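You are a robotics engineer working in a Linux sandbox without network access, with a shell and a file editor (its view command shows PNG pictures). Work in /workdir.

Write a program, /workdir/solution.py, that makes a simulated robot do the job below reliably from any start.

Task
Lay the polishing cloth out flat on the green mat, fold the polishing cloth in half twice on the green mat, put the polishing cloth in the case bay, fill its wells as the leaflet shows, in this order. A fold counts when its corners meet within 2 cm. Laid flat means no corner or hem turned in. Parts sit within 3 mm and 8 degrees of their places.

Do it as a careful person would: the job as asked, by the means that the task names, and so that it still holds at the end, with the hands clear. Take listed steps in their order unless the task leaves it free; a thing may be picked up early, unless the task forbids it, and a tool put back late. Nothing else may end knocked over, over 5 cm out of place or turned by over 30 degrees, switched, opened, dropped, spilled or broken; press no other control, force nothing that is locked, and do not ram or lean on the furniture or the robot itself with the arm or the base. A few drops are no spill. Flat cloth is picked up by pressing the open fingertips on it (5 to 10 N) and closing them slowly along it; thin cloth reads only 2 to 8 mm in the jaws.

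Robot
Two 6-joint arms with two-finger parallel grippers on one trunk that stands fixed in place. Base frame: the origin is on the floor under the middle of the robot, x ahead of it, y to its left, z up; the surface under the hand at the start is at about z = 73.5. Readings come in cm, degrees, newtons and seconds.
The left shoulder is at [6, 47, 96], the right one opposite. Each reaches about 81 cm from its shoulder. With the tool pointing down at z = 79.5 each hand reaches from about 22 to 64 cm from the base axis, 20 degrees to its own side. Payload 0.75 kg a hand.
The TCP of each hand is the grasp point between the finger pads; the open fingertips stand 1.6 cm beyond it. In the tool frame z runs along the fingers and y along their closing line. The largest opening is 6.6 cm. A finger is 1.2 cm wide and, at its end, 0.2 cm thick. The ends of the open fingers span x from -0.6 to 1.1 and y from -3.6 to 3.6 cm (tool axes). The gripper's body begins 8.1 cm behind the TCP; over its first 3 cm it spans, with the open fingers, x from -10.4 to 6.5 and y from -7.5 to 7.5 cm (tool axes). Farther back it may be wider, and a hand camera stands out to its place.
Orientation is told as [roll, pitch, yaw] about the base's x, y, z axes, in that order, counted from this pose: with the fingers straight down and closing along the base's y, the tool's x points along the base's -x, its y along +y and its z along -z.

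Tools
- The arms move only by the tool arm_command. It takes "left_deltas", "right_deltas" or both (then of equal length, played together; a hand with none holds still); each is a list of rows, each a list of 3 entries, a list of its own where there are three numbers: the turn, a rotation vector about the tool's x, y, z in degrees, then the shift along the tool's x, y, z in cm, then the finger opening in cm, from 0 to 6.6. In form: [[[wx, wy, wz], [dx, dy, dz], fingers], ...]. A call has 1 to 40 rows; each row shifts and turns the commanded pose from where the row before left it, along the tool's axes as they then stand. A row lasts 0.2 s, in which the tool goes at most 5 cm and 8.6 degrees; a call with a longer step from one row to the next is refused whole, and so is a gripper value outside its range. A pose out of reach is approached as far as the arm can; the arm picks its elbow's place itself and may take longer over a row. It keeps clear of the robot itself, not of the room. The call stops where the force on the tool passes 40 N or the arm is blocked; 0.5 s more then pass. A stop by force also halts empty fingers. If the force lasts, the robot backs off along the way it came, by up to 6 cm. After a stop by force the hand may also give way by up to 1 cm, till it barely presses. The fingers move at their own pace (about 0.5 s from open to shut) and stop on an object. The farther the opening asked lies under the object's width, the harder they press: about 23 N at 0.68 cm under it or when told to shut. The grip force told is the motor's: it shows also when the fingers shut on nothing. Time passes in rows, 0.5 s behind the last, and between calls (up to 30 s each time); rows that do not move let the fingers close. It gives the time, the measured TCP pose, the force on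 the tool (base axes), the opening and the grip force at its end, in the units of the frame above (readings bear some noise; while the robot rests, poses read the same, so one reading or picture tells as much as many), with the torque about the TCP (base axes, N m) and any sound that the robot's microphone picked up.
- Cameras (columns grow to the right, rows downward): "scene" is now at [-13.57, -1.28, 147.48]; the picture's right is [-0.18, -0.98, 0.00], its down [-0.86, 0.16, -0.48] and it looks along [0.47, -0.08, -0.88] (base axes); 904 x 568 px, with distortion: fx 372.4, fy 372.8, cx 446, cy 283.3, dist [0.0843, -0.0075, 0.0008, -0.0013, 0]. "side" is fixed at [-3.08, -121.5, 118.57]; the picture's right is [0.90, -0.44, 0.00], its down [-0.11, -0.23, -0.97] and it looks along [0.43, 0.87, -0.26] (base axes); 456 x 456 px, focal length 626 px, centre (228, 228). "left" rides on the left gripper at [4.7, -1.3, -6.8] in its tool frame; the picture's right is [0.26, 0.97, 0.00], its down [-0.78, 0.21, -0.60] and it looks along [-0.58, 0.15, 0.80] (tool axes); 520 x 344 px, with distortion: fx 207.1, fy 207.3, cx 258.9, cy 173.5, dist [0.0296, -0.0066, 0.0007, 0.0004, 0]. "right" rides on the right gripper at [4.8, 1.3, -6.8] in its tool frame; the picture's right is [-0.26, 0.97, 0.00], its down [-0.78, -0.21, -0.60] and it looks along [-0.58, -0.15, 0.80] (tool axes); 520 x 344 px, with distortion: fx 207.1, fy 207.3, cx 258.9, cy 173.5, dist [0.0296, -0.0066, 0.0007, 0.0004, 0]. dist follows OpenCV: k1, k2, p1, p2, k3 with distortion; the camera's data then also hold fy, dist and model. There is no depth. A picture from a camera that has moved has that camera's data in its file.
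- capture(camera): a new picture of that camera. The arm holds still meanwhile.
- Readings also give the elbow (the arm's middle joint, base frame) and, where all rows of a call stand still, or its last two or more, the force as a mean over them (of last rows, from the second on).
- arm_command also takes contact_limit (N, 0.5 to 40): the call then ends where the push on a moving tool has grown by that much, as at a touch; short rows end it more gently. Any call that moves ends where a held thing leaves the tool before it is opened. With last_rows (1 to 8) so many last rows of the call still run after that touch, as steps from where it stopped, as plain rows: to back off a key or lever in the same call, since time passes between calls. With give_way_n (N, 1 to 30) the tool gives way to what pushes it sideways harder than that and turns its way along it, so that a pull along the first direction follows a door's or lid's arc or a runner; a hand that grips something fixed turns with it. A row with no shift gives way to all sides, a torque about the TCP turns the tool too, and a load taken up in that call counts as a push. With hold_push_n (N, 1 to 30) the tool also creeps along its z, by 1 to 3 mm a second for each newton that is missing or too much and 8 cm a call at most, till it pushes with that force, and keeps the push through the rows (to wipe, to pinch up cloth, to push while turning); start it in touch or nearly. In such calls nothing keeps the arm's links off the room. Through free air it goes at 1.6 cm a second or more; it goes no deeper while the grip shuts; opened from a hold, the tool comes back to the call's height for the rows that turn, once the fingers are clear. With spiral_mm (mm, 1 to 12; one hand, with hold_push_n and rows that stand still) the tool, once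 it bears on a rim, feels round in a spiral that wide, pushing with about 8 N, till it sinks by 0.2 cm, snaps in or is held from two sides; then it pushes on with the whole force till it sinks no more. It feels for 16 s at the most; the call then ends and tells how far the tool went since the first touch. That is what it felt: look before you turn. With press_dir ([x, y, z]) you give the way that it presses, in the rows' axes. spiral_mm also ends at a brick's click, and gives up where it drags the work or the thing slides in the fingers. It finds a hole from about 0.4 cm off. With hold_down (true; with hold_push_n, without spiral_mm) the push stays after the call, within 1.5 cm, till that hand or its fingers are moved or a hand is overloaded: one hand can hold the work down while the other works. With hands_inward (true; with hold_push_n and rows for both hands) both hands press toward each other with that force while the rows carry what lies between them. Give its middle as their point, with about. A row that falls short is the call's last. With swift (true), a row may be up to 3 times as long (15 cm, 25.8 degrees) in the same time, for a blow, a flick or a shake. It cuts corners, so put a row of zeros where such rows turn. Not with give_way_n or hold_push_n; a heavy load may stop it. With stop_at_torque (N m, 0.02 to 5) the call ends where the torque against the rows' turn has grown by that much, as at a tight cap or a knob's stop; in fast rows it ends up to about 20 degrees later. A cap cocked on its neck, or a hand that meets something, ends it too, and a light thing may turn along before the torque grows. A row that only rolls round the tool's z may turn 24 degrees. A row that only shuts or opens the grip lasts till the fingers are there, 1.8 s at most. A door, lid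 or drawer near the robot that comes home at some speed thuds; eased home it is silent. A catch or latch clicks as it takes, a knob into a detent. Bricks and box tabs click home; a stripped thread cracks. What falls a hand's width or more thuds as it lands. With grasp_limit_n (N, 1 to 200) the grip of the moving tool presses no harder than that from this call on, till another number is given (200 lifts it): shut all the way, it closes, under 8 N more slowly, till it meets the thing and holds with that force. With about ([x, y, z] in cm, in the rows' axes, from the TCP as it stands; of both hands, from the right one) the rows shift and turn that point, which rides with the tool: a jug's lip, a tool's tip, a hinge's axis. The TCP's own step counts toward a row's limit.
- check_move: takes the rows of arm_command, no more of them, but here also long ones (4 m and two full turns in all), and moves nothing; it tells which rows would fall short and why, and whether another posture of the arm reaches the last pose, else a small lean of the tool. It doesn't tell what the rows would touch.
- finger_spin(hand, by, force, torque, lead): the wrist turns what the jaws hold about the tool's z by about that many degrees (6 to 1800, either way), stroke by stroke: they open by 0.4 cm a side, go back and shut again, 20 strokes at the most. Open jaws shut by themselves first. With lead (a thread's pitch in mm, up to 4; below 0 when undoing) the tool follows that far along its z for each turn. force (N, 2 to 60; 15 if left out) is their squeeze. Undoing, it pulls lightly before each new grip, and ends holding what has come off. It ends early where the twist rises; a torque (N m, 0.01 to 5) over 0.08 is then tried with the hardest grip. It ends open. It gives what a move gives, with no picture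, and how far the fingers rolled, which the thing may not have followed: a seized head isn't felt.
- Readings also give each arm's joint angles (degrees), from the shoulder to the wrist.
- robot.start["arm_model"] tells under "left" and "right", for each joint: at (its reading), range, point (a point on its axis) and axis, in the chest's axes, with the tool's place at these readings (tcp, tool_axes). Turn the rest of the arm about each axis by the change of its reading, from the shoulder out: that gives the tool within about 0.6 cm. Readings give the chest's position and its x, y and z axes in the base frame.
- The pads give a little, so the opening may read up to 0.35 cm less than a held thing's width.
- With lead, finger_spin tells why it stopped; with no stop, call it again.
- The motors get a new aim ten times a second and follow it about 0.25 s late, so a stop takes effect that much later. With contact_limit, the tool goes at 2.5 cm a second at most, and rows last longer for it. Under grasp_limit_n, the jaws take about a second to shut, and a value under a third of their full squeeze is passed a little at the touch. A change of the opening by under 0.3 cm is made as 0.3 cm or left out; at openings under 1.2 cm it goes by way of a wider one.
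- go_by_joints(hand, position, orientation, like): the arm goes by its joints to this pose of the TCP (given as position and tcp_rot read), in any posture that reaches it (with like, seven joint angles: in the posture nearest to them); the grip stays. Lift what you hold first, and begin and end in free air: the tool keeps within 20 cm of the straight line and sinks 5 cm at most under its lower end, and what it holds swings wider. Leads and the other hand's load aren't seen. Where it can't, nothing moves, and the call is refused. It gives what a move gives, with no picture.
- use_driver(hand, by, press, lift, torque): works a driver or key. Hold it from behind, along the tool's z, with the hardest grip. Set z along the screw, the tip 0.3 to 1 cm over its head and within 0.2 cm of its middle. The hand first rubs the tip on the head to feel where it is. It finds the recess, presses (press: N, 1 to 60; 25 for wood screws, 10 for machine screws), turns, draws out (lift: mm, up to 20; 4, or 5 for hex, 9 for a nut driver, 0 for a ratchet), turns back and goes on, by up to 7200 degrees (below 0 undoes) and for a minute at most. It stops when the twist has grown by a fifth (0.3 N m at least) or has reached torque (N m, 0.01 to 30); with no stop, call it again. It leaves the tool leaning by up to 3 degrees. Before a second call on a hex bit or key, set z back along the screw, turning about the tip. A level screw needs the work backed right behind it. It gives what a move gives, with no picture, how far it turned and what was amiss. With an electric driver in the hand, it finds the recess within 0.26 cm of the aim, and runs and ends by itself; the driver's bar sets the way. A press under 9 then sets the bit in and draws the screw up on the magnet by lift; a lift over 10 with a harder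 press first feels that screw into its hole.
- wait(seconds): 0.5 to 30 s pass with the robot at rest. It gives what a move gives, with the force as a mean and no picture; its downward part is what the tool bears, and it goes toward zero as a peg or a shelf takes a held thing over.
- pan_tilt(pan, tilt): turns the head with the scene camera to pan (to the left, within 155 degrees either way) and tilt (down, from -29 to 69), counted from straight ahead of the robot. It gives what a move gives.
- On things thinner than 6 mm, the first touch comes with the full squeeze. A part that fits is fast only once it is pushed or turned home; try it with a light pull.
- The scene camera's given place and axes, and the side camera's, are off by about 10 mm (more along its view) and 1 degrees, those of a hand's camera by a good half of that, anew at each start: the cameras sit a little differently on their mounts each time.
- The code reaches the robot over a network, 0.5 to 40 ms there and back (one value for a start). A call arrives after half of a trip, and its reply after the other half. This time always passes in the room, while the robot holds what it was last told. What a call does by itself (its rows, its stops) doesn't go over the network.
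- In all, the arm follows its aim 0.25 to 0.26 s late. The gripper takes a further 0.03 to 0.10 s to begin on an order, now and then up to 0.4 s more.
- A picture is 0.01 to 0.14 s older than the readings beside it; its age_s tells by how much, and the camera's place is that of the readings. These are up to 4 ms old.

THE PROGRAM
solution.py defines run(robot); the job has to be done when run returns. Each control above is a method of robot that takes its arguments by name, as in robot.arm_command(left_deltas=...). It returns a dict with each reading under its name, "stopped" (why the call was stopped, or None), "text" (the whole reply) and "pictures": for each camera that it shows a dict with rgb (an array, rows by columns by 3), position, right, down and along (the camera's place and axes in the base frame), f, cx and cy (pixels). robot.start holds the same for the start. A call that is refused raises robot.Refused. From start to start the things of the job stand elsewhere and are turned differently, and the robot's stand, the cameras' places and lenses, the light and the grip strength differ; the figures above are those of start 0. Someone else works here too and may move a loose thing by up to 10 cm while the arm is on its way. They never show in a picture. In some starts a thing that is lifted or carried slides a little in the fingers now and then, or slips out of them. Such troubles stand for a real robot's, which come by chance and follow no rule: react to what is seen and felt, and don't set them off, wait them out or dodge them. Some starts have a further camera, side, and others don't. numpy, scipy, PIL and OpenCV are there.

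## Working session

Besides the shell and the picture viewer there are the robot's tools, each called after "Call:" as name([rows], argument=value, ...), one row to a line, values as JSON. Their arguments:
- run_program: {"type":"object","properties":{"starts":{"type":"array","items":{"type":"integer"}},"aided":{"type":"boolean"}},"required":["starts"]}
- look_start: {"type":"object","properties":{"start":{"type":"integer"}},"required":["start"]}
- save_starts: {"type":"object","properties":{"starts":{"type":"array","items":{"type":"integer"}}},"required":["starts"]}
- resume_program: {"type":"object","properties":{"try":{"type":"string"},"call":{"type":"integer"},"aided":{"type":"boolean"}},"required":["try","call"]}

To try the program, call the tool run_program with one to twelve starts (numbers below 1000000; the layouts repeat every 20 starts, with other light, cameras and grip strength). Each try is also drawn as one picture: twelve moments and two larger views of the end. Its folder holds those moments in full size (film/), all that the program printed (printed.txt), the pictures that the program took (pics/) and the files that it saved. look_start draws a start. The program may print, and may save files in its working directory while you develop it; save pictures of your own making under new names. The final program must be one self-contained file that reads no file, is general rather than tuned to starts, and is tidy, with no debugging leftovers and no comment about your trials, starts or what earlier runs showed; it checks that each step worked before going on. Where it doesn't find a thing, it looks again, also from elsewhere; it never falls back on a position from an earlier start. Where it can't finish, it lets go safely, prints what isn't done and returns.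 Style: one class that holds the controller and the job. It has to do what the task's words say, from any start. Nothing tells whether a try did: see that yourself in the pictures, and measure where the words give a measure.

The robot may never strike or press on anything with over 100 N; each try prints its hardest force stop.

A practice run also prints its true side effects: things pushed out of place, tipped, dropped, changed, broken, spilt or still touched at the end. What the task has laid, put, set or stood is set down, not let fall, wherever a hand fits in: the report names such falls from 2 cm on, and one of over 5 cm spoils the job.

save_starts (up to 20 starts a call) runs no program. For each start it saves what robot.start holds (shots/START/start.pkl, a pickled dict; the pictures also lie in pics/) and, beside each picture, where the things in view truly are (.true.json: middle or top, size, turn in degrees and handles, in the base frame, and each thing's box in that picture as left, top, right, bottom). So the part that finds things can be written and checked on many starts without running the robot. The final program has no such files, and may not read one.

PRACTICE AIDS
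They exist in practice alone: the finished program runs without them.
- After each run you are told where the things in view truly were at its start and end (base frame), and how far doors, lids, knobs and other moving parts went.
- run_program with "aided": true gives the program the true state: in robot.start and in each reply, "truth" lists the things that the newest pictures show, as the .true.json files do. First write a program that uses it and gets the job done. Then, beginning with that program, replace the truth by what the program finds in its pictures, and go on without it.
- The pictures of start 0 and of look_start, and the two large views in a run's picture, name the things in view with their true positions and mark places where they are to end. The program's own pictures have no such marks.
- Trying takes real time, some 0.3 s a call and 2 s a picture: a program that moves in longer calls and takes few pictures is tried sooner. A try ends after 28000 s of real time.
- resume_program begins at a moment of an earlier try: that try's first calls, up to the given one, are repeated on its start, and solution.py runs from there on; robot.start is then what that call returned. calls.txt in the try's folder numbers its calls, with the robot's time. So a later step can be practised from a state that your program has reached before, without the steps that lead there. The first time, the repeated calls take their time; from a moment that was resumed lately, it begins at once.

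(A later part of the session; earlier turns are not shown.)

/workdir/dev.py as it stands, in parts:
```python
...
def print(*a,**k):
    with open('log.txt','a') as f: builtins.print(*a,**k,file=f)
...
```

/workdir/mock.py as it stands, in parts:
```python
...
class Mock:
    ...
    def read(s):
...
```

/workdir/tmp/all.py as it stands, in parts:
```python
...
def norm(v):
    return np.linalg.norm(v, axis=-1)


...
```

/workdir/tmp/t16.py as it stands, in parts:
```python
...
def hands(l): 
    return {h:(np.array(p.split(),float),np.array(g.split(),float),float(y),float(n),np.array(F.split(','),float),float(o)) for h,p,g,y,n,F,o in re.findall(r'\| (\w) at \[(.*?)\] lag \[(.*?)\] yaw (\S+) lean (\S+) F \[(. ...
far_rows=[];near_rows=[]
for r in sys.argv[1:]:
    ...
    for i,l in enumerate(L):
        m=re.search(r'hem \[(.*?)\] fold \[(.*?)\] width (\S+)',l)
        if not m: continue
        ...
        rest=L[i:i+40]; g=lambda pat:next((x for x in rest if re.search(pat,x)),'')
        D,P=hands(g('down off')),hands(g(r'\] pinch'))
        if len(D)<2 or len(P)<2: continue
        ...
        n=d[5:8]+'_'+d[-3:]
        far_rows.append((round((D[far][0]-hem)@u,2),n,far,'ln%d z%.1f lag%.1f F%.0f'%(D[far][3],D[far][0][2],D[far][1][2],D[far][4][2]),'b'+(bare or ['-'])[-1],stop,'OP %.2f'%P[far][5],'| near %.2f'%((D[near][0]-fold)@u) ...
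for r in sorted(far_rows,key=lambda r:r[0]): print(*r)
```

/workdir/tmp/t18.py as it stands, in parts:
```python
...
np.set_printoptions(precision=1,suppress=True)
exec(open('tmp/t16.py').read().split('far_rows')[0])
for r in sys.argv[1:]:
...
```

```bash
cd /workdir && python3 - <<'E'
s=open('tmp/t16.py').read()
s=s.replace("sp=float(sq.split('SPREAD')[1].split()[0]) if sq and g(r'\\] laid') and g('R fold_again') and rest.index(sq)<rest.index(g('R fold_again'))+2 else -1",
"fa=g('R fold_again'); sp=(float(sq.split('SPREAD')[1].split()[0]) if sq and g(r'\\] laid') and fa and rest.index(sq)<rest.index(fa)+2 else -1) if 'SP ' not in fa else float(fa.split('SP ')[1].split()[0])\n        npin=sum('] pinch' in x for x in rest[:rest.index(fa)]) if fa else 0")
s=s.replace("'SP',sp))","'SP',sp,'retry'*(npin>1)))")
s=s.replace("for r in sorted(far_rows,key=lambda r:r[0]): print(*r)","for r in sorted(far_rows,key=lambda r:r[-2]): print(*r)")
open('tmp/t16.py','w').write(s)
E
python3 tmp/t16.py 105 106 107
```

```text
-0.13 105_564 l ln8 z0.3 lag-1.7 F15 b1.25 - OP 0.22 | near 0.26 ln30 lag-1.5 F15 OP 0.00 SP -1 retry
-0.14 105_568 l ln3 z0.2 lag-1.6 F14 b1.40 - OP 0.20 | near 0.26 ln26 lag-1.4 F17 OP 0.00 SP -1 retry
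-0.19 105_572 l ln0 z0.2 lag-1.5 F15 b1.15 S OP 0.19 | near 0.30 ln27 lag-2.0 F19 OP 0.00 SP -1 retry
-0.05 105_573 l ln1 z0.2 lag-1.7 F16 b1.10 - OP 0.18 | near 0.14 ln27 lag-1.8 F14 OP 0.00 SP -1 retry
-0.17 105_576 l ln1 z0.1 lag-1.6 F16 b1.30 S OP 0.17 | near 0.26 ln26 lag-1.2 F16 OP 0.00 SP -1 retry
-0.05 105_578 l ln4 z0.3 lag-1.5 F15 b1.10 S OP 0.20 | near 0.22 ln26 lag-1.0 F14 OP 0.00 SP -1 retry
-0.14 106_584 l ln8 z0.3 lag-2.0 F15 b3.00 - OP 0.00 | near 0.47 ln35 lag-1.1 F15 OP 0.18 SP -1 retry
-0.07 107_603 l ln2 z0.1 lag-1.1 F13 b1.55 - OP 0.00 | near 0.69 ln27 lag-1.6 F14 OP 0.29 SP -1 
-0.04 107_609 l ln1 z0.1 lag-1.3 F15 b1.55 - OP 0.24 | near 0.76 ln26 lag-1.5 F15 OP 0.00 SP -1 
-0.37 107_609 l ln0 z0.1 lag-1.9 F23 b1.25 - OP 0.28 | near 0.38 ln26 lag-2.0 F18 OP 0.18 SP -1 
-0.18 107_613 l ln1 z0.2 lag-1.3 F15 b0.95 - OP 0.00 | near 0.56 ln27 lag-1.3 F13 OP 0.20 SP -1 
-0.04 107_614 l ln0 z0.2 lag-1.1 F14 b1.55 - OP 0.22 | near 0.79 ln33 lag-1.7 F13 OP 0.21 SP -1 
-0.01 107_617 l ln2 z0.2 lag-1.4 F15 b1.35 - OP 0.15 | near 0.68 ln27 lag-1.3 F14 OP 0.19 SP -1 
-0.32 106_580 l ln1 z0.1 lag-1.5 F17 b1.65 - OP 0.24 | near 0.34 ln26 lag-1.5 F16 OP 0.35 SP 0.81 
-0.11 105_560 l ln2 z0.2 lag-1.7 F16 b1.60 - OP 0.23 | near 0.46 ln27 lag-1.3 F12 OP 0.23 SP 0.98 
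0.06 106_588 l ln1 z0.2 lag-1.6 F15 b1.20 - OP 0.23 | near 0.49 ln26 lag-1.4 F15 OP 0.38 SP 1.22 
-0.11 106_590 l ln0 z0.2 lag-1.1 F16 b1.75 - OP 0.17 | near 0.75 ln43 lag-1.4 F14 OP 0.00 SP 1.24 retry
-0.01 107_606 l ln0 z0.1 lag-1.3 F15 b1.40 - OP 0.27 | near 0.69 ln26 lag-1.3 F14 OP 0.25 SP 1.36 
-0.11 105_562 l ln1 z0.1 lag-1.5 F15 b1.35 - OP 0.16 | near 0.36 ln27 lag-1.5 F17 OP 0.25 SP 1.39 
-0.04 107_600 l ln0 z0.2 lag-1.3 F14 b1.40 - OP 0.26 | near 0.68 ln26 lag-1.5 F13 OP 0.26 SP 1.44 
-0.0 107_609 l ln1 z0.1 lag-1.1 F15 b1.80 - OP 0.22 | near 0.83 ln27 lag-1.7 F16 OP 0.26 SP 1.48 
-0.21 106_599 l ln4 z0.2 lag-1.6 F16 b1.35 - OP 0.17 | near 0.48 ln27 lag-1.0 F13 OP 0.29 SP 1.62 
-0.05 105_570 l ln1 z0.2 lag-1.3 F17 b1.50 - OP 0.19 | near 0.39 ln25 lag-1.6 F16 OP 0.27 SP 1.71 
0.02 107_618 l ln8 z0.3 lag-1.6 F15 b1.00 - OP 0.70 | near 0.59 ln31 lag-1.7 F17 OP 0.22 SP 2.06 
-0.27 107_618 l ln6 z0.2 lag-1.7 F15 b1.40 - OP 0.16 | near 0.53 ln30 lag-0.7 F15 OP 0.26 SP 2.14 
0.12 107_611 l ln0 z0.1 lag-1.7 F15 b1.25 - OP 0.18 | near 0.32 ln26 lag-1.7 F17 OP 0.24 SP 2.16 
-0.21 105_571 l ln0 z0.2 lag-1.7 F17 b1.55 - OP 0.17 | near 0.24 ln24 lag-1.6 F15 OP 0.36 SP 2.63 
-0.12 106_582 l ln0 z0.1 lag-1.7 F18 b1.50 - OP 0.20 | near 0.46 ln27 lag-1.5 F17 OP 0.00 SP 3.13 retry
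-0.14 106_591 l ln1 z0.2 lag-1.6 F13 b2.20 - OP 0.16 | near 0.44 ln26 lag-1.9 F15 OP 0.37 SP 3.17 
0.01 105_575 l ln0 z0.2 lag-1.4 F16 b0.95 - OP 0.16 | near 0.19 ln35 lag-2.0 F18 OP 0.18 SP 3.32 
-0.29 106_592 l ln1 z0.2 lag-1.8 F19 b1.40 - OP 0.00 | near 0.95 ln29 lag-2.2 F18 OP 0.30 SP 3.49 retry
0.01 107_605 l ln0 z0.4 lag-1.6 F15 b1.00 - OP 0.26 | near 0.56 ln39 lag-1.9 F14 OP 0.23 SP 4.59 
```

```bash
cd /workdir && cat > tmp/t23.py <<'E'
import glob,re,sys,numpy as np
for r in sys.argv[1:]:
  for d in sorted(glob.glob(f'runs/{r}_*')):
    try: L=open(d+'/log.txt').read().split('\n')
    except: continue
    at='';snaps=[];bare='';ops=''
    for l in L:
        if 'SNAP' in l and '[[' in l: snaps.append(np.array(eval(re.search(r'\[\[.*\]\]',l).group(0))))
        if 'square at' in l: at=re.sub(r'\s+',' ',l.split('square at')[1].split(' t=')[0]).replace(' 0. ]',']')
        if 'R bare' in l: bare=l.split('bare')[1].split()[0]
        if '] pinch' in l: ops='/'.join(re.findall(r' op ([\d.]+)',l))
        if 'square along' in l and len(snaps)>2:
            a,o=[np.array(x.split(),float) for x in re.findall(r'\[([^\]]*)\]',l)[:2]]
            flat=snaps[-3]; c=flat-flat.mean(0)
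            idx=[int(np.argmax(c[:,0]*sx+c[:,1]*sy)) for sx,sy in((1,1),(-1,1),(-1,-1),(1,-1))]
            q=snaps[-1]; sp=np.linalg.norm(q[:,None]-q[None],axis=-1).max()
            st=snaps[-2][idx]
            print(d[5:8],d[-3:],'L%-2d'%(int(d[-3:])%20),'SP %.1f'%sp,'al',' '.join('%4.1f'%v for v in a[idx]),'out',' '.join('%4.1f'%v for v in o[idx]),'| gapx %4.1f %4.1f'%(st[1,0]-st[0,0],st[2,0]-st[3,0]),'b',bare,ops,at[:44])
E
python3 tmp/t23.py 103 104 105 106 107
```

```text
103 520 L0  SP 2.3 al -1.2  0.9  0.0  0.3 out  0.6  0.1 -0.4 -0.3 | gapx  0.1 -0.2 b  0.16/0.26  [-6. -0.11] 15 cost 14 rolls [-6. 21.]
103 520 L0  SP 2.3 al  0.1  0.1 -0.1 -0.1 out -0.9 -0.9  1.1  1.1 | gapx  0.0  0.0 b  0.19/0.48  [-6. -0.11] 15 cost 12 rolls [0. 6.]
103 520 L0  SP 3.6 al  0.3  0.5  0.5  0.3 out -0.1 -1.6 -1.6 -0.1 | gapx  0.2  0.2 b  0.42/0.45  [-6. -0.11] 15 cost 13 rolls [-3. 12.]
103 522 L2  SP 1.5 al -0.4  0.0 -0.0  0.4 out  0.4  0.8 -0.6 -0.6 | gapx -0.1 -0.4 b  0.17/0.23  [-3. 0.04] 30 cost 9 rolls [15. 27.]
103 522 L2  SP 1.1 al -0.4 -0.4 -0.2  0.3 out  0.2  0.2 -0.1 -0.4 | gapx  0.0 -0.4 b  0.17/0.35  [-3. 0.04] 30 cost 9 rolls [15. 27.]
103 522 L2  SP 4.3 al -0.2 -0.2  0.9 -0.2 out  1.3  1.3 -2.8  0.7 | gapx  0.0 -0.9 b  0.26/0.34  [-3. 0.04] 30 cost 9 rolls [15. 21.]
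103 522 L2  SP 4.3 al  0.6  0.7  0.7 -1.6 out  0.5 -1.8 -1.8  1.7 | gapx  3.0  2.8 b  0.28/0.34  [-3. 0.04] 30 cost 9 rolls [15. 21.]
103 524 L4  SP 1.7 al -0.2  0.3 -0.3  0.2 out  0.6  0.5 -0.3 -0.8 | gapx -0.7 -0.3 b  0.16/0.24  [-8.97 2.11] 0 cost 13 rolls [-6. 18.]
103 526 L6  SP 5.1 al -2.0  2.7  0.7 -1.2 out  1.9  0.9 -0.5 -2.3 | gapx  3.1 -0.4 b  0.22/0.19  [-9.02 -1.9] 0 cost 11 rolls [ 6. 18.]
103 528 L8  SP 3.8 al  0.1  1.7 -0.6 -1.3 out  1.4  0.9 -1.0 -1.4 | gapx  0.4 -0.3 b  0.82/0.17  [-8.96 2.16] 0 cost 12 rolls [ 0. 18.]
103 530 L10 SP 1.5 al -0.0  0.5 -0.5 -0.0 out  0.7  0.3 -0.4 -0.7 | gapx -0.1  0.0 b  0.2/0.23  [-1.5 0.03] 45 cost 10 rolls [12. 33.]
103 530 L10 SP 2.3 al  0.5 -0.2  0.2  0.2 out -1.3  0.8  0.1  0.1 | gapx  0.7  0.0 b  0.35/0.29  [-3. 0.07] 30 cost 9 rolls [12. 12.]
103 530 L10 SP 10.0 al -3.8  5.2 -4.4  3.0 out  1.0 -2.5  0.1  1.4 | gapx  1.7 -0.7 b  0.2/0.32  [-6.09 -3.87] 15 cost 10 rolls [ 9. 15.]
103 537 L17 SP 2.4 al -0.8  0.6  1.3 -1.0 out  0.6  0.1 -0.5 -0.2 | gapx -0.1  1.4 b  0.26/0.18  [-6. 0.02] 15 cost 11 rolls [ 6. 15.]
104 540 L0  SP 1.8 al -0.2  0.2 -0.5  0.5 out  0.6  0.5 -0.1 -0.9 | gapx  0.0 -0.3 b  0.21/0.29  [-6. -0.01] 15 cost 13 rolls [-3. 18.]
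104 542 L2  SP 1.7 al  0.0  0.5 -0.5 -0.1 out  0.6  0.6 -0.3 -0.9 | gapx  0.0 -0.3 b  0.15/0.25  [-3. 0.02] 30 cost 9 rolls [15. 27.]
104 544 L4  SP 2.3 al -0.2  0.9 -0.6 -0.1 out  0.8  0.7 -0.3 -1.3 | gapx  0.0 -0.1 b  0.24/0.21  [-8.98 2.08] 0 cost 13 rolls [-6. 18.]
104 546 L6  SP 3.0 al -1.8 -0.1  1.2  0.7 out  0.0  0.6  0.0 -0.7 | gapx -0.6 -0.3 b  0.23/0.21  [-8.99 -2.06] 0 cost 11 rolls [ 6. 21.]
104 548 L8  SP 4.5 al  1.2  1.4 -1.8 -0.7 out -1.6 -0.9  1.8  0.8 | gapx  0.0  0.0 b  0.2/0.31  [-9.01 1.95] 0 cost 12 rolls [ 0. 18.]
104 550 L10 SP 14.3 al  7.5 -3.1 -6.7  2.3 out -0.6  0.2 -2.2  2.6 | gapx  0.1 -0.2 b  0.18  [-6. -3.99] 15 cost 10 rolls [ 9. 18.]
104 552 L12 SP 1.3 al -0.2  0.3 -0.1 -0.0 out  0.4  0.2 -0.3 -0.4 | gapx -0.1 -0.2 b  0.2/0.3  [-6.07 -3.89] 15 cost 13 rolls [-3. 21.]
104 553 L13 SP 17.7 al  6.9 -2.7 -10.7  6.6 out  0.9  0.2 -1.5  0.4 | gapx  0.0  0.0 b  0.18/0.18  [-2.99 -2.01] 30 cost 13 rolls [ 0. 27.]
105 560 L0  SP 1.0 al  0.4  0.2 -0.4 -0.2 out -0.4  0.4 -0.1  0.1 | gapx -0.1 -0.1 b 1.60 0.23/0.23  [-6. -0.04] 15 cost 14 rolls [-6. 18.]
105 562 L2  SP 1.4 al -0.2  0.1 -0.2  0.3 out  0.4  0.5 -0.3 -0.6 | gapx  0.1 -0.4 b 1.35 0.16/0.25  [-6.01 -1.96] 15 cost 9 rolls [15. 21.]
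105 570 L10 SP 1.7 al -0.6  0.0 -0.0  0.6 out  0.3  0.5 -0.1 -0.6 | gapx  0.0 -0.3 b 1.50 0.19/0.27  [-1.5 0.03] 45 cost 10 rolls [12. 33.]
105 571 L11 SP 2.6 al  0.7  0.3 -0.1 -0.9 out -1.0  0.3 -0.3  1.0 | gapx -1.6 -0.3 b 1.55 0.17/0.36  [-3.03 -1.96] 30 cost 14 rolls [-6. 30.]
105 575 L15 SP 3.3 al -1.1  2.1 -0.3 -0.7 out  1.3  0.1 -0.6 -0.8 | gapx -0.1  0.0 b 0.95 0.16/0.18  [-6.02 -3.97] 15 cost 14 rolls [-6. 3.]
106 580 L0  SP 0.8 al -0.0  0.2 -0.2  0.1 out -0.2  0.4 -0.0 -0.1 | gapx -0.1 -0.2 b 1.65 0.24/0.35  [-8.96 -4.08] 0 cost 11 rolls [-12. 18.]
106 582 L2  SP 3.1 al -0.5  0.7 -0.1 -0.1 out  1.2  0.9 -0.3 -1.8 | gapx  0.0 -0.3 b 1.50 0.23  [-4.42 -8.05] 0 cost 10 rolls [-9. 21.]
106 588 L8  SP 1.2 al  0.5  0.2 -0.4 -0.2 out -0.7  0.4  0.1  0.1 | gapx -0.2 -0.5 b 1.20 0.23/0.38  [-5.96 2.11] 0 cost 9 rolls [-6. 18.]
106 590 L10 SP 1.2 al -0.4  0.3 -0.5  0.5 out  0.3  0.0 -0.2 -0.2 | gapx  0.0 -0.4 b 1.75 0.2  [-4.48 -8.01] 0 cost 10 rolls [-12. -9.]
106 591 L11 SP 3.2 al  0.9  0.6  0.2 -1.8 out -0.8  0.3 -0.4  0.9 | gapx -1.0  0.0 b 2.20 0.16/0.37  [-6.01 -3.99] 15 cost 13 rolls [-9. 21.]
106 592 L12 SP 3.5 al  1.0  0.9 -1.5 -0.6 out -0.7 -0.6  1.7 -0.5 | gapx  0.0 -0.2 b 1.40 0.33  [-8.97 -8.03] 0 cost 12 rolls [-12. 21.]
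106 599 L19 SP 1.6 al -0.3  0.3 -0.3  0.4 out  0.6  0.5 -0.3 -0.8 | gapx  0.2 -0.3 b 1.35 0.17/0.29  [-8.99 2.07] 0 cost 10 rolls [-9. 21.]
107 600 L0  SP 1.4 al  0.0  0.6 -0.1 -0.6 out  0.3  0.5 -0.4 -0.3 | gapx -0.1 -0.2 b 1.40 0.26/0.26  [-8.95 -4.11] 0 cost 11 rolls [-12. 18.]
107 605 L5  SP 4.6 al  0.2  1.8 -2.1  0.0 out -0.4 -1.2  1.2  0.5 | gapx  0.0  0.0 b 1.00 0.26/0.23  [-6.07 -9.96] 15 cost 15 rolls [-18. -6.]
107 606 L6  SP 1.4 al  0.6  0.5 -0.5 -0.6 out -0.4  0.6 -0.1 -0.1 | gapx  0.0 -0.3 b 1.40 0.27/0.25  [-7.5 -2.02] 0 cost 8 rolls [ 3. 21.]
107 609 L9  SP 1.5 al  0.3  0.6 -0.4 -0.7 out  0.0  0.0 -0.1  0.1 | gapx  0.1 -0.2 b 1.80 0.22/0.26  [-6. -1.99] 0 cost 9 rolls [-3. 21.]
107 611 L11 SP 2.2 al  0.5  1.0 -0.2 -1.1 out  0.5  0.2 -0.6 -0.1 | gapx  0.1 -0.1 b 1.25 0.18/0.24  [-7.45 -8.05] 0 cost 13 rolls [-21. 18.]
107 618 L18 SP 2.1 al -0.5 -0.0 -0.1  0.7 out  0.7  0.5 -0.4 -0.9 | gapx -0.1 -0.2 b 1.00 0.7/0.22  [-7.5 2.01] 0 cost 10 rolls [-9. 18.]
107 618 L18 SP 2.1 al -0.7  0.0  0.1  0.5 out  0.6  0.4  0.1 -1.1 | gapx  0.1 -0.1 b 1.40 0.16/0.26  [-7.5 2.01] 0 cost 10 rolls [-9. 18.]
```

```bash
cd /workdir && cat > tmp/t24.py <<'E'
import glob,re,sys,numpy as np
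exec(open('tmp/t16.py').read().split('far_rows=[]')[0])
rows=[]
for r in sys.argv[1:]:
  for d in sorted(glob.glob(f'runs/{r}_*')):
    try: L=open(d+'/log.txt').read().split('\n')
    except: continue
    snaps=[];D=P=None;n=0
    for l in L:
        if 'SNAP' in l and '[[' in l: snaps.append(np.array(eval(re.search(r'\[\[.*\]\]',l).group(0))))
        m=re.search(r'hem \[(.*?)\] fold \[(.*?)\] width (\S+)',l)
        if m: hem,fold=(np.array(m.group(k).split(),float) for k in (1,2)); D=P=None; n=0; st=snaps[-1]; flat=snaps[-2]
        if 'down off' in l and D is None: D=hands(l)
        if '] pinch' in l:
            n+=1
            if P is None: P=hands(l)
        if l.startswith('R fold_again') and D and P and len(D)==2 and len(P)==2:
            c=flat-flat.mean(0); idx=[int(np.argmax(c[:,0]*sx+c[:,1]*sy)) for sx,sy in((1,1),(-1,1),(-1,-1),(1,-1))]
            s=st[idx]; near=min(D,key=lambda h:D[h][0][0]); far='lr'[near=='l']
            u=(hem-fold)/np.linalg.norm(hem-fold); v=np.array([-u[1],u[0],0])
            lowmid=(s[0]+s[3])/2; upmid=(s[1]+s[2])/2
            i=L.index(l); sq=[x for x in L[i-2:i+3] if 'square along' in x]
            res=''
            if sq and n==1:
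                a,o=[np.array(x.split(),float)[idx] for x in re.findall(r'\[([^\]]*)\]',sq[0])[:2]]
                res='outer %5.1f inner %5.1f  al %5.1f %5.1f'%(o[0]-o[3],o[1]-o[2],a[0]-a[3],a[1]-a[2])
            rows.append(((D[far][0]-lowmid)@v,d[5:8]+'_'+d[-3:],'L%-2d'%(int(d[-3:])%20),'aim %5.2f'%((hem-lowmid)@v),'up %5.2f'%((upmid-lowmid)@v),'lift %5.2f'%((P[far][0]-D[far][0])@v),'lag %4.1f'%(D[far][1]@v),'op %.2f'%P[far][5],'| near %5.2f'%((D[near][0]-hem)@v),'yaw %d'%(D[near][2]-np.degrees(np.arctan2(u[1],u[0]))),'op %.2f'%P[near][5],res))
for r in sorted(rows): print('%5.2f'%r[0],*r[1:])
E
python3 tmp/t24.py 105 106 107
```

```text
-0.60 107_609 L9  aim -0.75 up -1.50 lift  0.30 lag  0.0 op 0.28 | near  0.11 yaw 0 op 0.18 
-0.50 107_613 L13 aim -0.49 up -1.10 lift -0.29 lag  0.4 op 0.00 | near  0.04 yaw 0 op 0.20 
-0.25 106_588 L8  aim  0.01 up  0.06 lift  0.51 lag  0.2 op 0.23 | near  0.16 yaw 0 op 0.38 outer  -0.8 inner   0.3  al   0.7   0.6
-0.25 105_560 L0  aim -0.15 up  0.00 lift  0.10 lag  0.4 op 0.23 | near  0.08 yaw 0 op 0.23 outer  -0.5 inner   0.5  al   0.6   0.6
-0.22 105_573 L13 aim  0.08 up -0.34 lift  0.61 lag  0.4 op 0.18 | near  0.03 yaw 0 op 0.00 
-0.20 105_578 L18 aim -0.01 up -0.29 lift  0.41 lag  0.5 op 0.20 | near -0.01 yaw 0 op 0.00 
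-0.20 107_609 L9  aim -0.14 up -0.60 lift  0.72 lag -0.3 op 0.22 | near -0.05 yaw 0 op 0.26 outer  -0.1 inner   0.1  al   1.0   1.0
-0.20 107_614 L14 aim -0.22 up -0.60 lift  0.40 lag  0.2 op 0.22 | near  0.08 yaw 19 op 0.21 
-0.17 107_611 L11 aim -0.07 up -0.25 lift  0.51 lag  0.3 op 0.18 | near  0.14 yaw 0 op 0.24 outer   0.6 inner   0.8  al   1.6   1.2
-0.15 107_600 L0  aim -0.09 up -0.20 lift  0.40 lag  0.2 op 0.26 | near -0.00 yaw 0 op 0.26 outer   0.6 inner   0.9  al   0.6   0.7
-0.15 105_568 L8  aim -0.04 up  0.10 lift  0.50 lag  0.1 op 0.20 | near  0.25 yaw 0 op 0.00 
-0.15 106_590 L10 aim -0.15 up  0.05 lift  0.11 lag  0.4 op 0.17 | near -0.06 yaw 20 op 0.00 
-0.15 107_606 L6  aim  0.00 up  0.01 lift  0.41 lag  0.5 op 0.27 | near  0.13 yaw 0 op 0.25 outer  -0.3 inner   0.7  al   1.2   1.0
-0.15 107_618 L18 aim  0.04 up  0.15 lift  0.21 lag  0.3 op 0.70 | near  0.19 yaw 0 op 0.22 outer   1.6 inner   0.9  al  -1.2   0.1
-0.14 105_576 L16 aim -0.12 up  0.01 lift  0.32 lag  0.2 op 0.17 | near  0.42 yaw 1 op 0.00 
-0.10 107_603 L3  aim  0.01 up -0.30 lift  0.20 lag  0.5 op 0.00 | near -0.11 yaw 0 op 0.29 
-0.10 107_617 L17 aim  0.03 up  0.15 lift  0.40 lag  0.3 op 0.15 | near -0.11 yaw 0 op 0.19 
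-0.10 106_584 L4  aim -0.04 up  0.00 lift  0.70 lag  0.3 op 0.00 | near -0.09 yaw 0 op 0.18 
-0.05 106_599 L19 aim -0.03 up  0.00 lift  0.32 lag  0.2 op 0.17 | near  0.18 yaw 0 op 0.29 outer   1.4 inner   0.8  al  -0.7   0.6
-0.04 106_580 L0  aim  0.04 up  0.30 lift  0.40 lag  0.6 op 0.24 | near  0.02 yaw 0 op 0.35 outer  -0.1 inner   0.4  al  -0.1   0.4
-0.04 105_572 L12 aim -0.06 up -0.04 lift -0.09 lag  0.0 op 0.19 | near  0.17 yaw 0 op 0.00 
-0.01 107_605 L5  aim  0.10 up -0.60 lift  0.41 lag  0.3 op 0.26 | near -0.13 yaw 20 op 0.23 outer  -0.9 inner  -2.4  al   0.2   3.9
-0.00 106_591 L11 aim  0.12 up  0.39 lift  0.90 lag -0.0 op 0.16 | near  0.02 yaw 0 op 0.37 outer  -1.7 inner   0.7  al   2.7   0.4
-0.00 105_575 L15 aim  0.13 up  0.10 lift  0.11 lag  0.2 op 0.16 | near  0.01 yaw 21 op 0.18 outer   2.1 inner   0.7  al  -0.4   2.4
 0.00 107_618 L18 aim  0.07 up -0.20 lift  0.30 lag  0.1 op 0.16 | near  0.05 yaw 1 op 0.26 outer   1.7 inner   0.3  al  -1.2  -0.1
 0.05 105_564 L4  aim -0.09 up  0.10 lift  0.20 lag  0.3 op 0.22 | near -0.05 yaw 0 op 0.00 
 0.05 105_562 L2  aim -0.04 up -0.04 lift  0.31 lag  0.4 op 0.16 | near  0.07 yaw 0 op 0.25 outer   1.0 inner   0.8  al  -0.5   0.3
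 0.05 106_582 L2  aim  0.05 up  0.05 lift  0.01 lag  0.2 op 0.20 | near -0.07 yaw 0 op 0.00 
 0.05 105_570 L10 aim  0.02 up  0.40 lift -0.20 lag  0.0 op 0.19 | near  0.21 yaw 0 op 0.27 outer   0.9 inner   0.6  al  -1.2   0.0
 0.05 107_609 L9  aim  0.11 up  0.10 lift  0.01 lag  0.1 op 0.24 | near  0.25 yaw 0 op 0.00 
 0.10 105_571 L11 aim  0.03 up  0.36 lift  0.40 lag  0.6 op 0.17 | near  0.08 yaw 0 op 0.36 outer  -2.0 inner   0.6  al   1.6   0.4
 0.16 106_592 L12 aim  0.06 up -0.40 lift  0.61 lag  0.2 op 0.00 | near  0.61 yaw 0 op 0.30 
```

```bash
cd /workdir && cat dev.py; ls runs/107_start600 runs/107_start600/pics | head -90 | tr '\n' ' '; grep -l 'def peek' tmp/exp*.py
```

```text
import glob,sys,time,pickle
_src=''.join(open(f).read() for f in sorted(glob.glob('/workdir/src/[0-9]*.py')))
exec(compile(_src,'/workdir/tmp/all.py','exec'))
try: open('/workdir/tmp/all.py','w').write(_src)
except OSError: pass
np.set_printoptions(precision=2,suppress=True,linewidth=200)
def rpy(R): return Rotation.from_matrix(R@TOOL_DOWN).as_euler('xyz',degrees=True)
import builtins
def print(*a,**k):
    with open('log.txt','a') as f: builtins.print(*a,**k,file=f)
class Spy:
    """Robot wrapper that keeps the truth and prints stops."""
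    def __init__(s,robot):
        s.r=robot; s.start=robot.start; s.Refused=robot.Refused; s.truth=robot.start.get('truth'); s.n=0; s.clock=0
    def __getattr__(s,name):
        def call(**kw):
            r=getattr(s.r,name)(**kw); s.n+=1; s.clock=r.get('clock',s.clock)
            if name=='capture' and 'truth' in r: s.truth=r['truth']
            if r.get('stopped'): print(f'  [{s.n}] STOP',r['stopped'][:160])
            if name=='arm_command':
                for l in r['text'].split('\n'):
                    if not l.startswith(('left_','right_','clock','chest','head','left joints allow','right joints allow','truth','stops so far')) and not r.get('stopped') and l.strip(): print(f'  [{s.n}] TEXT',l[:250])
            return r
        return call
class Dev(Job):
    def __init__(s,robot):
        super().__init__(Spy(robot)); s.k=0
    def thing(s,name):
        for t in s.robot.truth or []:
            if t['name']==name: return t
    def show(s,h,tag=''):
        r=s.reading; p,R=s.pose(h); a,B=s.aim(h)
        print(f"[{s.robot.n}] {tag} t={r['clock']} {h} aim {a} {rpy(B).round()} off {p-a} F {r[h+'_ft_force']} op {r[h+'_opening']} gf {r[h+'_grip_force']}")
    def offset(s):
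        t=s.thing('green mat'); return s.mat-np.array(t['top']) if t else np.zeros(3)
    def corners(s):
        t=s.thing('polishing cloth'); return t and np.array(t['own_corners'])+s.offset()
    def topview(s,cam,x0=-26,x1=24,y0=-44,y1=46,res=0.125,z=73.8):
        X=np.stack(np.meshgrid(np.arange(x1,x0,-res)+s.mat[0],np.arange(y1,y0,-res)+s.mat[1],[z],indexing='ij'),-1)[:,:,0]
        im=np.clip(s.sample(cam['rgb'],s.project(cam,X)),0,255).astype(np.uint8)[...,::-1].copy()
        return im,lambda p:(int((s.mat[1]+y1-p[1])/res),int((s.mat[0]+x1-p[0])/res))
    def snap(s,tag,cam=None,marks=()):
        cam=cam or s.look('scene'); im,px=s.topview(cam); c=s.corners(); t=s.thing('polishing cloth')
        if c is not None:
            for i,p in enumerate(c): cv2.circle(im,px(p),2,(255,0,0),-1); cv2.putText(im,str(i),px(p),0,.5,(255,255,255))
            print(f'[{s.robot.n}] SNAP {s.k} {tag} t={s.robot.clock}',(c-s.mat).round(1).tolist(),'top',t['top_z'],'open',t['lies_open'])
        for p,d in marks: cv2.circle(im,px(p),5,(0,255,255) if d<1.2 else (0,0,255),1)
        cv2.putText(im,f'{s.k} {tag}',(3,16),0,.6,(0,255,255),2); cv2.imwrite(f'top_{s.k:02d}.png',im)
        pickle.dump((tag,dict(cam,rgb=np.clip(cam['rgb'],0,255).astype(np.uint8)),s.mat,s.mat_axes,c,t),open(f'snap_{s.k:02d}.pkl','wb')); s.k+=1
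        pickle.dump(({k:v for k,v in s.__dict__.items() if k not in('robot','scene_cam','last_camera') and not callable(v)},s.robot.n,s.robot.truth),open(f'state_{s.k-1:02d}.pkl','wb'))
        return cam
    @classmethod
    def restore(cls,robot,folder,k):
        s=cls.__new__(cls); d,n,t=pickle.load(open(f'/workdir/runs/{folder}/state_{k:02d}.pkl','rb')); s.__dict__.update(dict(dict(places={},seated=[],case=None,case_axes=np.eye(3),held=None,lean=0,lowest_at=None,true_corner=False),**d)); s.robot=Spy(robot); s.robot.n=n; s.robot.truth=t
        for h in HANDS:
            if norm(s.pose(h)[0]-s.aim(h)[0])>3: s.command[h]=s.read_tcp(h)
        return s
    def setup(s):
        s.park(); assert s.calibrate_head()
        for h in HANDS: assert s.calibrate_arm(h); print(h,s.mount[h][0]-s.told_mount[h][0],[e for _,e in s.arm_errors[h]])
        print('mat',s.mat,rotvec(s.mat_axes),'offset',s.offset(),'head',s.head_error,s.gains)
    def side(s,tag):
        try: cv2.imwrite(f'side_{tag}.png',np.asarray(s.robot.capture(camera='side')['pictures']['side']['rgb'])[...,::-1])
        except Exception as e: pass
    def trace(s,tag,hands):
        r=s.reading
        print(f"[{s.robot.n}] {tag} t={r['clock']}",*[f"| {h[0]} at {(s.pose(h)[0]-s.mat).round(1)} lag {(s.aim(h)[0]-s.pose(h)[0]).round(1)} yaw {yaw_of(s.pose(h)[1]):.0f} lean {np.degrees(np.arccos(-s.pose(h)[1][2,2])):.0f} F {r[h+'_ft_force']} op {r[h+'_opening']} gf {r[h+'_grip_force']}" for h in hands])
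        if tag in ('hang',): s.side(f'{s.robot.n:03d}')
    def scene_views(s):
        for cam in super().scene_views():
            s.scene_cam=cam; yield cam
    def see_cloth(s):
        r=super().see_cloth(); cam=s.scene_cam
        s.snap('see',cam,[(k['tip'],s.corner_doubt(k)) for k in r['corners']] if r else ())
        if r: print('    area %.0f sides %.1f %.1f over %.1f'%(r['area'],*r['sides'],s.overhang(r)),*[f"| {(k['tip']-s.mat)[:2].round(1)} y{k['yaw']:.0f} a{k['angle']:.0f} b{k['blunt']:.1f} r{k['runs'][0]:.0f},{k['runs'][1]:.0f} d{s.corner_doubt(k):.1f}" for k in r['corners'][:4]])
        return r
    def shot(s,h,tag,centre=None,half=55,zoom=3):
        """Upright close-up from a hand's camera, saved as cu_NN.png."""
        cam=s.look(h); c=s.project(cam,s.pose(h)[0] if centre is None else centre)
        im=cv2.getRectSubPix(np.clip(255*(cam['rgb']/255)**0.7,0,255).astype(np.uint8),(2*half,2*half),tuple(np.clip(c,0,519).astype(float)))[::-1,::-1,::-1]
        im=cv2.resize(im,(250,250),interpolation=cv2.INTER_CUBIC); cv2.putText(im,tag,(3,14),0,.45,(0,255,255))
        cv2.imwrite(f'cu_{len(glob.glob("cu_*.png")):02d}.png',im)
    def look_away(s):
        s.park(); s.robot.pan_tilt(pan=150,tilt=-20)
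def variant():
    import os
    n=len(glob.glob('/workdir/tmp/var_*')); open(f'/workdir/tmp/var_{n}','w').close(); return n
def near(cs,p): return min(cs,key=lambda k:norm((k['tip']-p)[:2]))
def view(s,name,tag,centre,half=14):
    """Crop of half cm round a point from any camera, saved as a close-up."""
    cam=s.camera_of(s.robot.capture(camera=name)['pictures'][name]) if name=='side' else s.look(name)
    c=s.project(cam,centre); n=int(cam['lens'][0,0]*half/((centre-cam['at'])@cam['axes'][:,2]))
    im=cv2.getRectSubPix(np.clip(255*(cam['rgb']/255)**0.8,0,255).astype(np.uint8),(2*n,2*n),tuple(c.astype(float)))[...,::-1]
    if name in HANDS: im=im[::-1,::-1]
    im=cv2.resize(im,(250,250),interpolation=cv2.INTER_CUBIC); cv2.putText(im,tag,(3,14),0,.45,(0,255,255))
    cv2.imwrite(f'cu_{len(glob.glob("cu_*.png")):02d}.png',im)
def spread(s):
    c=s.corners(); print('SPREAD 3d %.2f 2d %.2f'%(norm(c[:,None]-c[None]).max(),norm((c[:,None]-c[None])[...,:2]).max()))
def truth(s):
    s.robot.capture(camera='scene'); return s.corners()
def save_pic(s,cam,tag):
    pickle.dump((dict(cam,rgb=np.clip(cam['rgb'],0,255).astype(np.uint8)),s.mat,s.mat_axes,s.corners(),s.reading[cam['name']+'_opening'] if cam['name'] in HANDS else 0),open(f'pic_{tag}.pkl','wb'))
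def _debug(s,name,tag):
    cam=s.last_camera; im=np.clip(255*(cam['rgb']/255)**0.8,0,255).astype(np.uint8)[...,::-1].copy(); im=cv2.resize(im,None,fx=2,fy=2,interpolation=cv2.INTER_CUBIC)
    dot=lambda P,c:[cv2.circle(im,tuple((q*2+.5).round().astype(int).tolist()),0,c,-1) for q in np.clip(s.project(cam,P),-9,999)]
    for e in s.case_edges(cam): dot(e[0],(0,255,255))
    p,R=s.pose_behind(cam); f,a=p+R@s.held[0],R@s.held[1]; ring=np.array([turn(a*t)@unit(np.cross(a,vec(1,0,0))) for t in range(0,360,10)])
    for z,r,_ in PARTS[name].get("rings",((0,1.2,0),(8.8,.2,0))): dot(f+a*z+ring*r,(255,0,255))
    im=im[::-1,::-1][190:,330:730].copy(); cv2.putText(im,name+' '+tag,(3,14),0,.5,(0,255,255)); cv2.imwrite(f'cu_{len(glob.glob("cu_*.png")):02d}.png',im)
    pickle.dump((name,tag,dict(cam,rgb=np.clip(cam['rgb'],0,255).astype(np.uint8)),{k:v for k,v in s.__dict__.items() if k not in('robot','last_camera','scene_cam') and not callable(v)}),open(f'dbg_{len(glob.glob("dbg_*.pkl")):02d}.pkl','wb'))
Dev.debug=_debug
def parts_truth(s):
    s.robot.capture(camera='scene'); c=s.thing('optics care case')
    print('case',c and (c['centre'],c['yaw']),*[(t['name'][:7],(np.array(t['centre'])-(c['centre'] if c else 0))[:2].round(1).tolist(),t['foot_top_z'][0],t['tilt']) for t in s.robot.truth if t['name'] in ('lens spray','dust blower','swab tube','dusting brush','grease pot','colour filter')])
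def jac(s,h):
    m=s.robot.start['arm_model'][h]; q=np.array(s.reading[h+'_joint angles'])-m['at']; R=np.eye(3); t=np.zeros(3); cols=[]; p=s.read_tcp(h)[0]-s.robot.start['chest position']
    for i in range(7):
        a=R@np.array(m['axis'][i],float); o=R@np.array(m['point'][i],float)+t
        if i!=2: cols.append(np.r_[np.cross(a,p-o)*np.pi/180,a])
        D=turn(a*q[i]); R=D@R; t=D@(t-o)+o
    return np.array(cols).T
_play=Job.play
def play(s,rows,**o):
    r=_play(s,rows,**o)
    if getattr(s,'jlog',None) is not None:
        h='right'; p,R=s.read_tcp(h); c,C=s.command[h]; J=jac(s,h)
        s.jlog.append((s.robot.n,np.array(s.reading[h+'_joint angles'])[[0,1,3,4,5,6]],np.linalg.solve(J,np.r_[c-p,rotvec(C@R.T)]),J,p,R,s.reading[h+'_ft_force']))
    return r
Dev.play=play
import os
START=int(os.getcwd().split('start')[-1]) if 'start' in os.getcwd() else int(os.environ.get('START',0))
def report(s,tag,sight):
    c=s.corners(); c=c[np.argsort([heading(p-c.mean(0))%360 for p in c])]
    print('R',tag,'a%.0f'%sight['area'],'lnrf',norm(np.roll(c,-1,0)-c).round(1),'diag',norm(c[:2]-c[2:]).round(1),'z',(c[:,2]-MAT_Z).round(1),'top %.1f'%(s.thing('polishing cloth')['top_z']-MAT_Z),'over %.1f'%s.overhang(sight),'#%d'%(s.k-1))
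def hems(s,tag=''):
    c=s.corners(); c=c[np.argsort([wrap(heading(p-c.mean(0))+45) for p in c])]
    print('HEMS',tag,'near right far left',norm(np.roll(c,-1,0)-c).round(1),'z',(c[:,2]-MAT_Z).round(1),'x',(c[:,0]-s.mat[0]).round(1))
def strip_report(s,sight):
    c=s.corners(); c=c[np.argsort(c[:,1])]; out=[]
    for pair in (c[2:],c[:2]):
        lo,hi=pair[np.argsort(pair[:,2])]; out.append((hi-lo).round(1))
    print('R fold1 top-lower left',out[0],'right',out[1],'hem',(c.mean(0)-s.mat).round(1),'sides',np.round(sight['sides'],1),'#%d'%(s.k-1))
def square_report(s,across):
    c=s.corners(); d=(c-c.mean(0))@turn(UP*across)
    print('R square along',d[:,0].round(1),'out',d[:,1].round(1),'z',(c[:,2]-MAT_Z).round(1),'SPREAD %.2f'%norm(c[:,None]-c[None]).max(),'#%d'%(s.k-1))
runs/107_start600: calls.txt film film.png log.txt pic_bay07.pkl pics printed.txt snap_00.pkl snap_01.pkl snap_02.pkl snap_03.pkl snap_04.pkl snap_05.pkl snap_06.pkl snap_07.pkl snap_08.pkl snap_09.pkl snap_10.pkl snap_11.pkl snap_12.pkl snap_13.pkl snap_14.pkl snap_15.pkl snap_16.pkl snap_17.pkl snap_18.pkl snap_19.pkl snap_20.pkl snap_21.pkl snap_22.pkl snap_23.pkl snap_24.pkl snap_25.pkl snap_26.pkl snap_27.pkl snap_28.pkl snap_29.pkl snap_30.pkl snap_31.pkl snap_32.pkl snap_33.pkl snap_34.pkl snap_35.pkl snap_36.pkl snap_37.pkl snap_38.pkl snap_39.pkl snap_40.pkl snap_41.pkl snap_42.pkl snap_43.pkl snap_44.pkl snap_45.pkl snap_46.pkl snap_47.pkl snap_48.pkl snap_49.pkl snap_50.pkl snap_51.pkl snap_52.pkl snap_53.pkl snap_54.pkl snap_55.pkl snap_56.pkl snap_57.pkl snap_58.pkl snap_59.pkl snap_60.pkl snap_61.pkl snap_62.pkl snap_63.pkl snap_64.pkl snap_65.pkl snap_66.pkl solution.py state_00.pkl state_01.pkl state_02.pkl state_03.pkl state_04.pkl state_05.pkl state_06.pkl state_07.pkl state_08.pkl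 state_09.pkl state_10.pkl state_11.pkl state_12.pkl state_13.pkl tmp/exp_c.py
tmp/exp_cyc.py
tmp/exp_f2.py
tmp/exp_fold.py
```

```bash
cd /workdir && grep -A8 'def peek' tmp/exp_c.py; ls runs/106_start580 runs/105_start560| tr '\n' ' '; cat tmp/cu2.py
```

```text
    def peek(s,tag):
        if not s.watch or tag=='down': return
        for h in HANDS: s.shot(h,'%d %s %s %.2f'%(START,tag,h[0],s.reading[h+'_opening']),half=100)
    def do_cloth(s):
        try: s.cloth()
        except RuntimeError: print('R timeout')
        return True
    def cloth(s):
        s.done=[]; sight=s.lay_flat()
runs/105_start560: calls.txt cu_00.png cu_01.png cu_02.png cu_03.png cu_04.png cu_05.png film film.png log.txt pic_bay.pkl pics printed.txt snap_00.pkl snap_01.pkl snap_02.pkl snap_03.pkl snap_04.pkl snap_05.pkl snap_06.pkl snap_07.pkl solution.py state_00.pkl state_01.pkl state_02.pkl state_03.pkl state_04.pkl state_05.pkl state_06.pkl state_07.pkl top_00.png top_01.png top_02.png top_03.png top_04.png top_05.png top_06.png top_07.png  runs/106_start580: calls.txt cu_00.png cu_01.png cu_02.png cu_03.png cu_04.png cu_05.png cu_06.png cu_07.png cu_08.png cu_09.png cu_10.png cu_11.png cu_12.png cu_13.png cu_14.png cu_15.png cu_16.png cu_17.png cu_18.png cu_19.png dbg_00.pkl dbg_01.pkl dbg_02.pkl dbg_03.pkl dbg_04.pkl dbg_05.pkl dbg_06.pkl dbg_07.pkl dbg_08.pkl dbg_09.pkl dbg_10.pkl dbg_11.pkl dbg_12.pkl dbg_13.pkl film film.png log.txt pic_bay.pkl pics printed.txt rel_00.pkl rel_01.pkl rel_02.pkl rel_03.pkl rel_04.pkl rel_05.pkl rel_06.pkl snap_00.pkl snap_01.pkl snap_02.pkl snap_03.pkl snap_04.pkl snap_05.pkl snap_06.pkl snap_07.pkl snap_08.pkl snap_09.pkl snap_10.pkl snap_11.pkl snap_12.pkl snap_13.pkl snap_14.pkl solution.py state_00.pkl state_01.pkl state_02.pkl state_03.pkl state_04.pkl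 state_05.pkl state_06.pkl state_07.pkl state_08.pkl state_09.pkl state_10.pkl state_11.pkl state_12.pkl state_13.pkl state_14.pkl top_00.png top_01.png top_02.png top_03.png top_04.png top_05.png top_06.png top_07.png top_08.png top_09.png top_10.png top_11.png top_12.png top_13.png top_14.png import sys,glob,cv2,numpy as np
rows=[]
for r in sys.argv[1:]:
    r,a,b=r.split(':'); fs=sorted(glob.glob(f'runs/{r}/cu_*.png'))[int(a):int(b)]
    ims=[cv2.resize(cv2.imread(f),(200,200)) for f in fs]; ims+=[ims[0]*0]*(8-len(ims)); rows.append(np.hstack(ims))
cv2.imwrite('tmp/m.png',np.vstack(rows))
```

```bash
cd /workdir && python3 - <<'E'
import cv2,numpy as np
rows=[]
for grp in (['105_start560','106_start580','106_start588'],['105_start562','106_start599','105_start570'],['105_start571','106_start591','105_start575']):
    ims=[]
    for r in grp:
        for k in (0,2):
            im=cv2.imread(f'runs/{r}/cu_{k:02d}.png'); ims.append(cv2.resize(im,(280,280)))
    rows.append(np.hstack(ims))
cv2.imwrite('tmp/m.png',np.vstack(rows))
E
```

```text
(no output)
```

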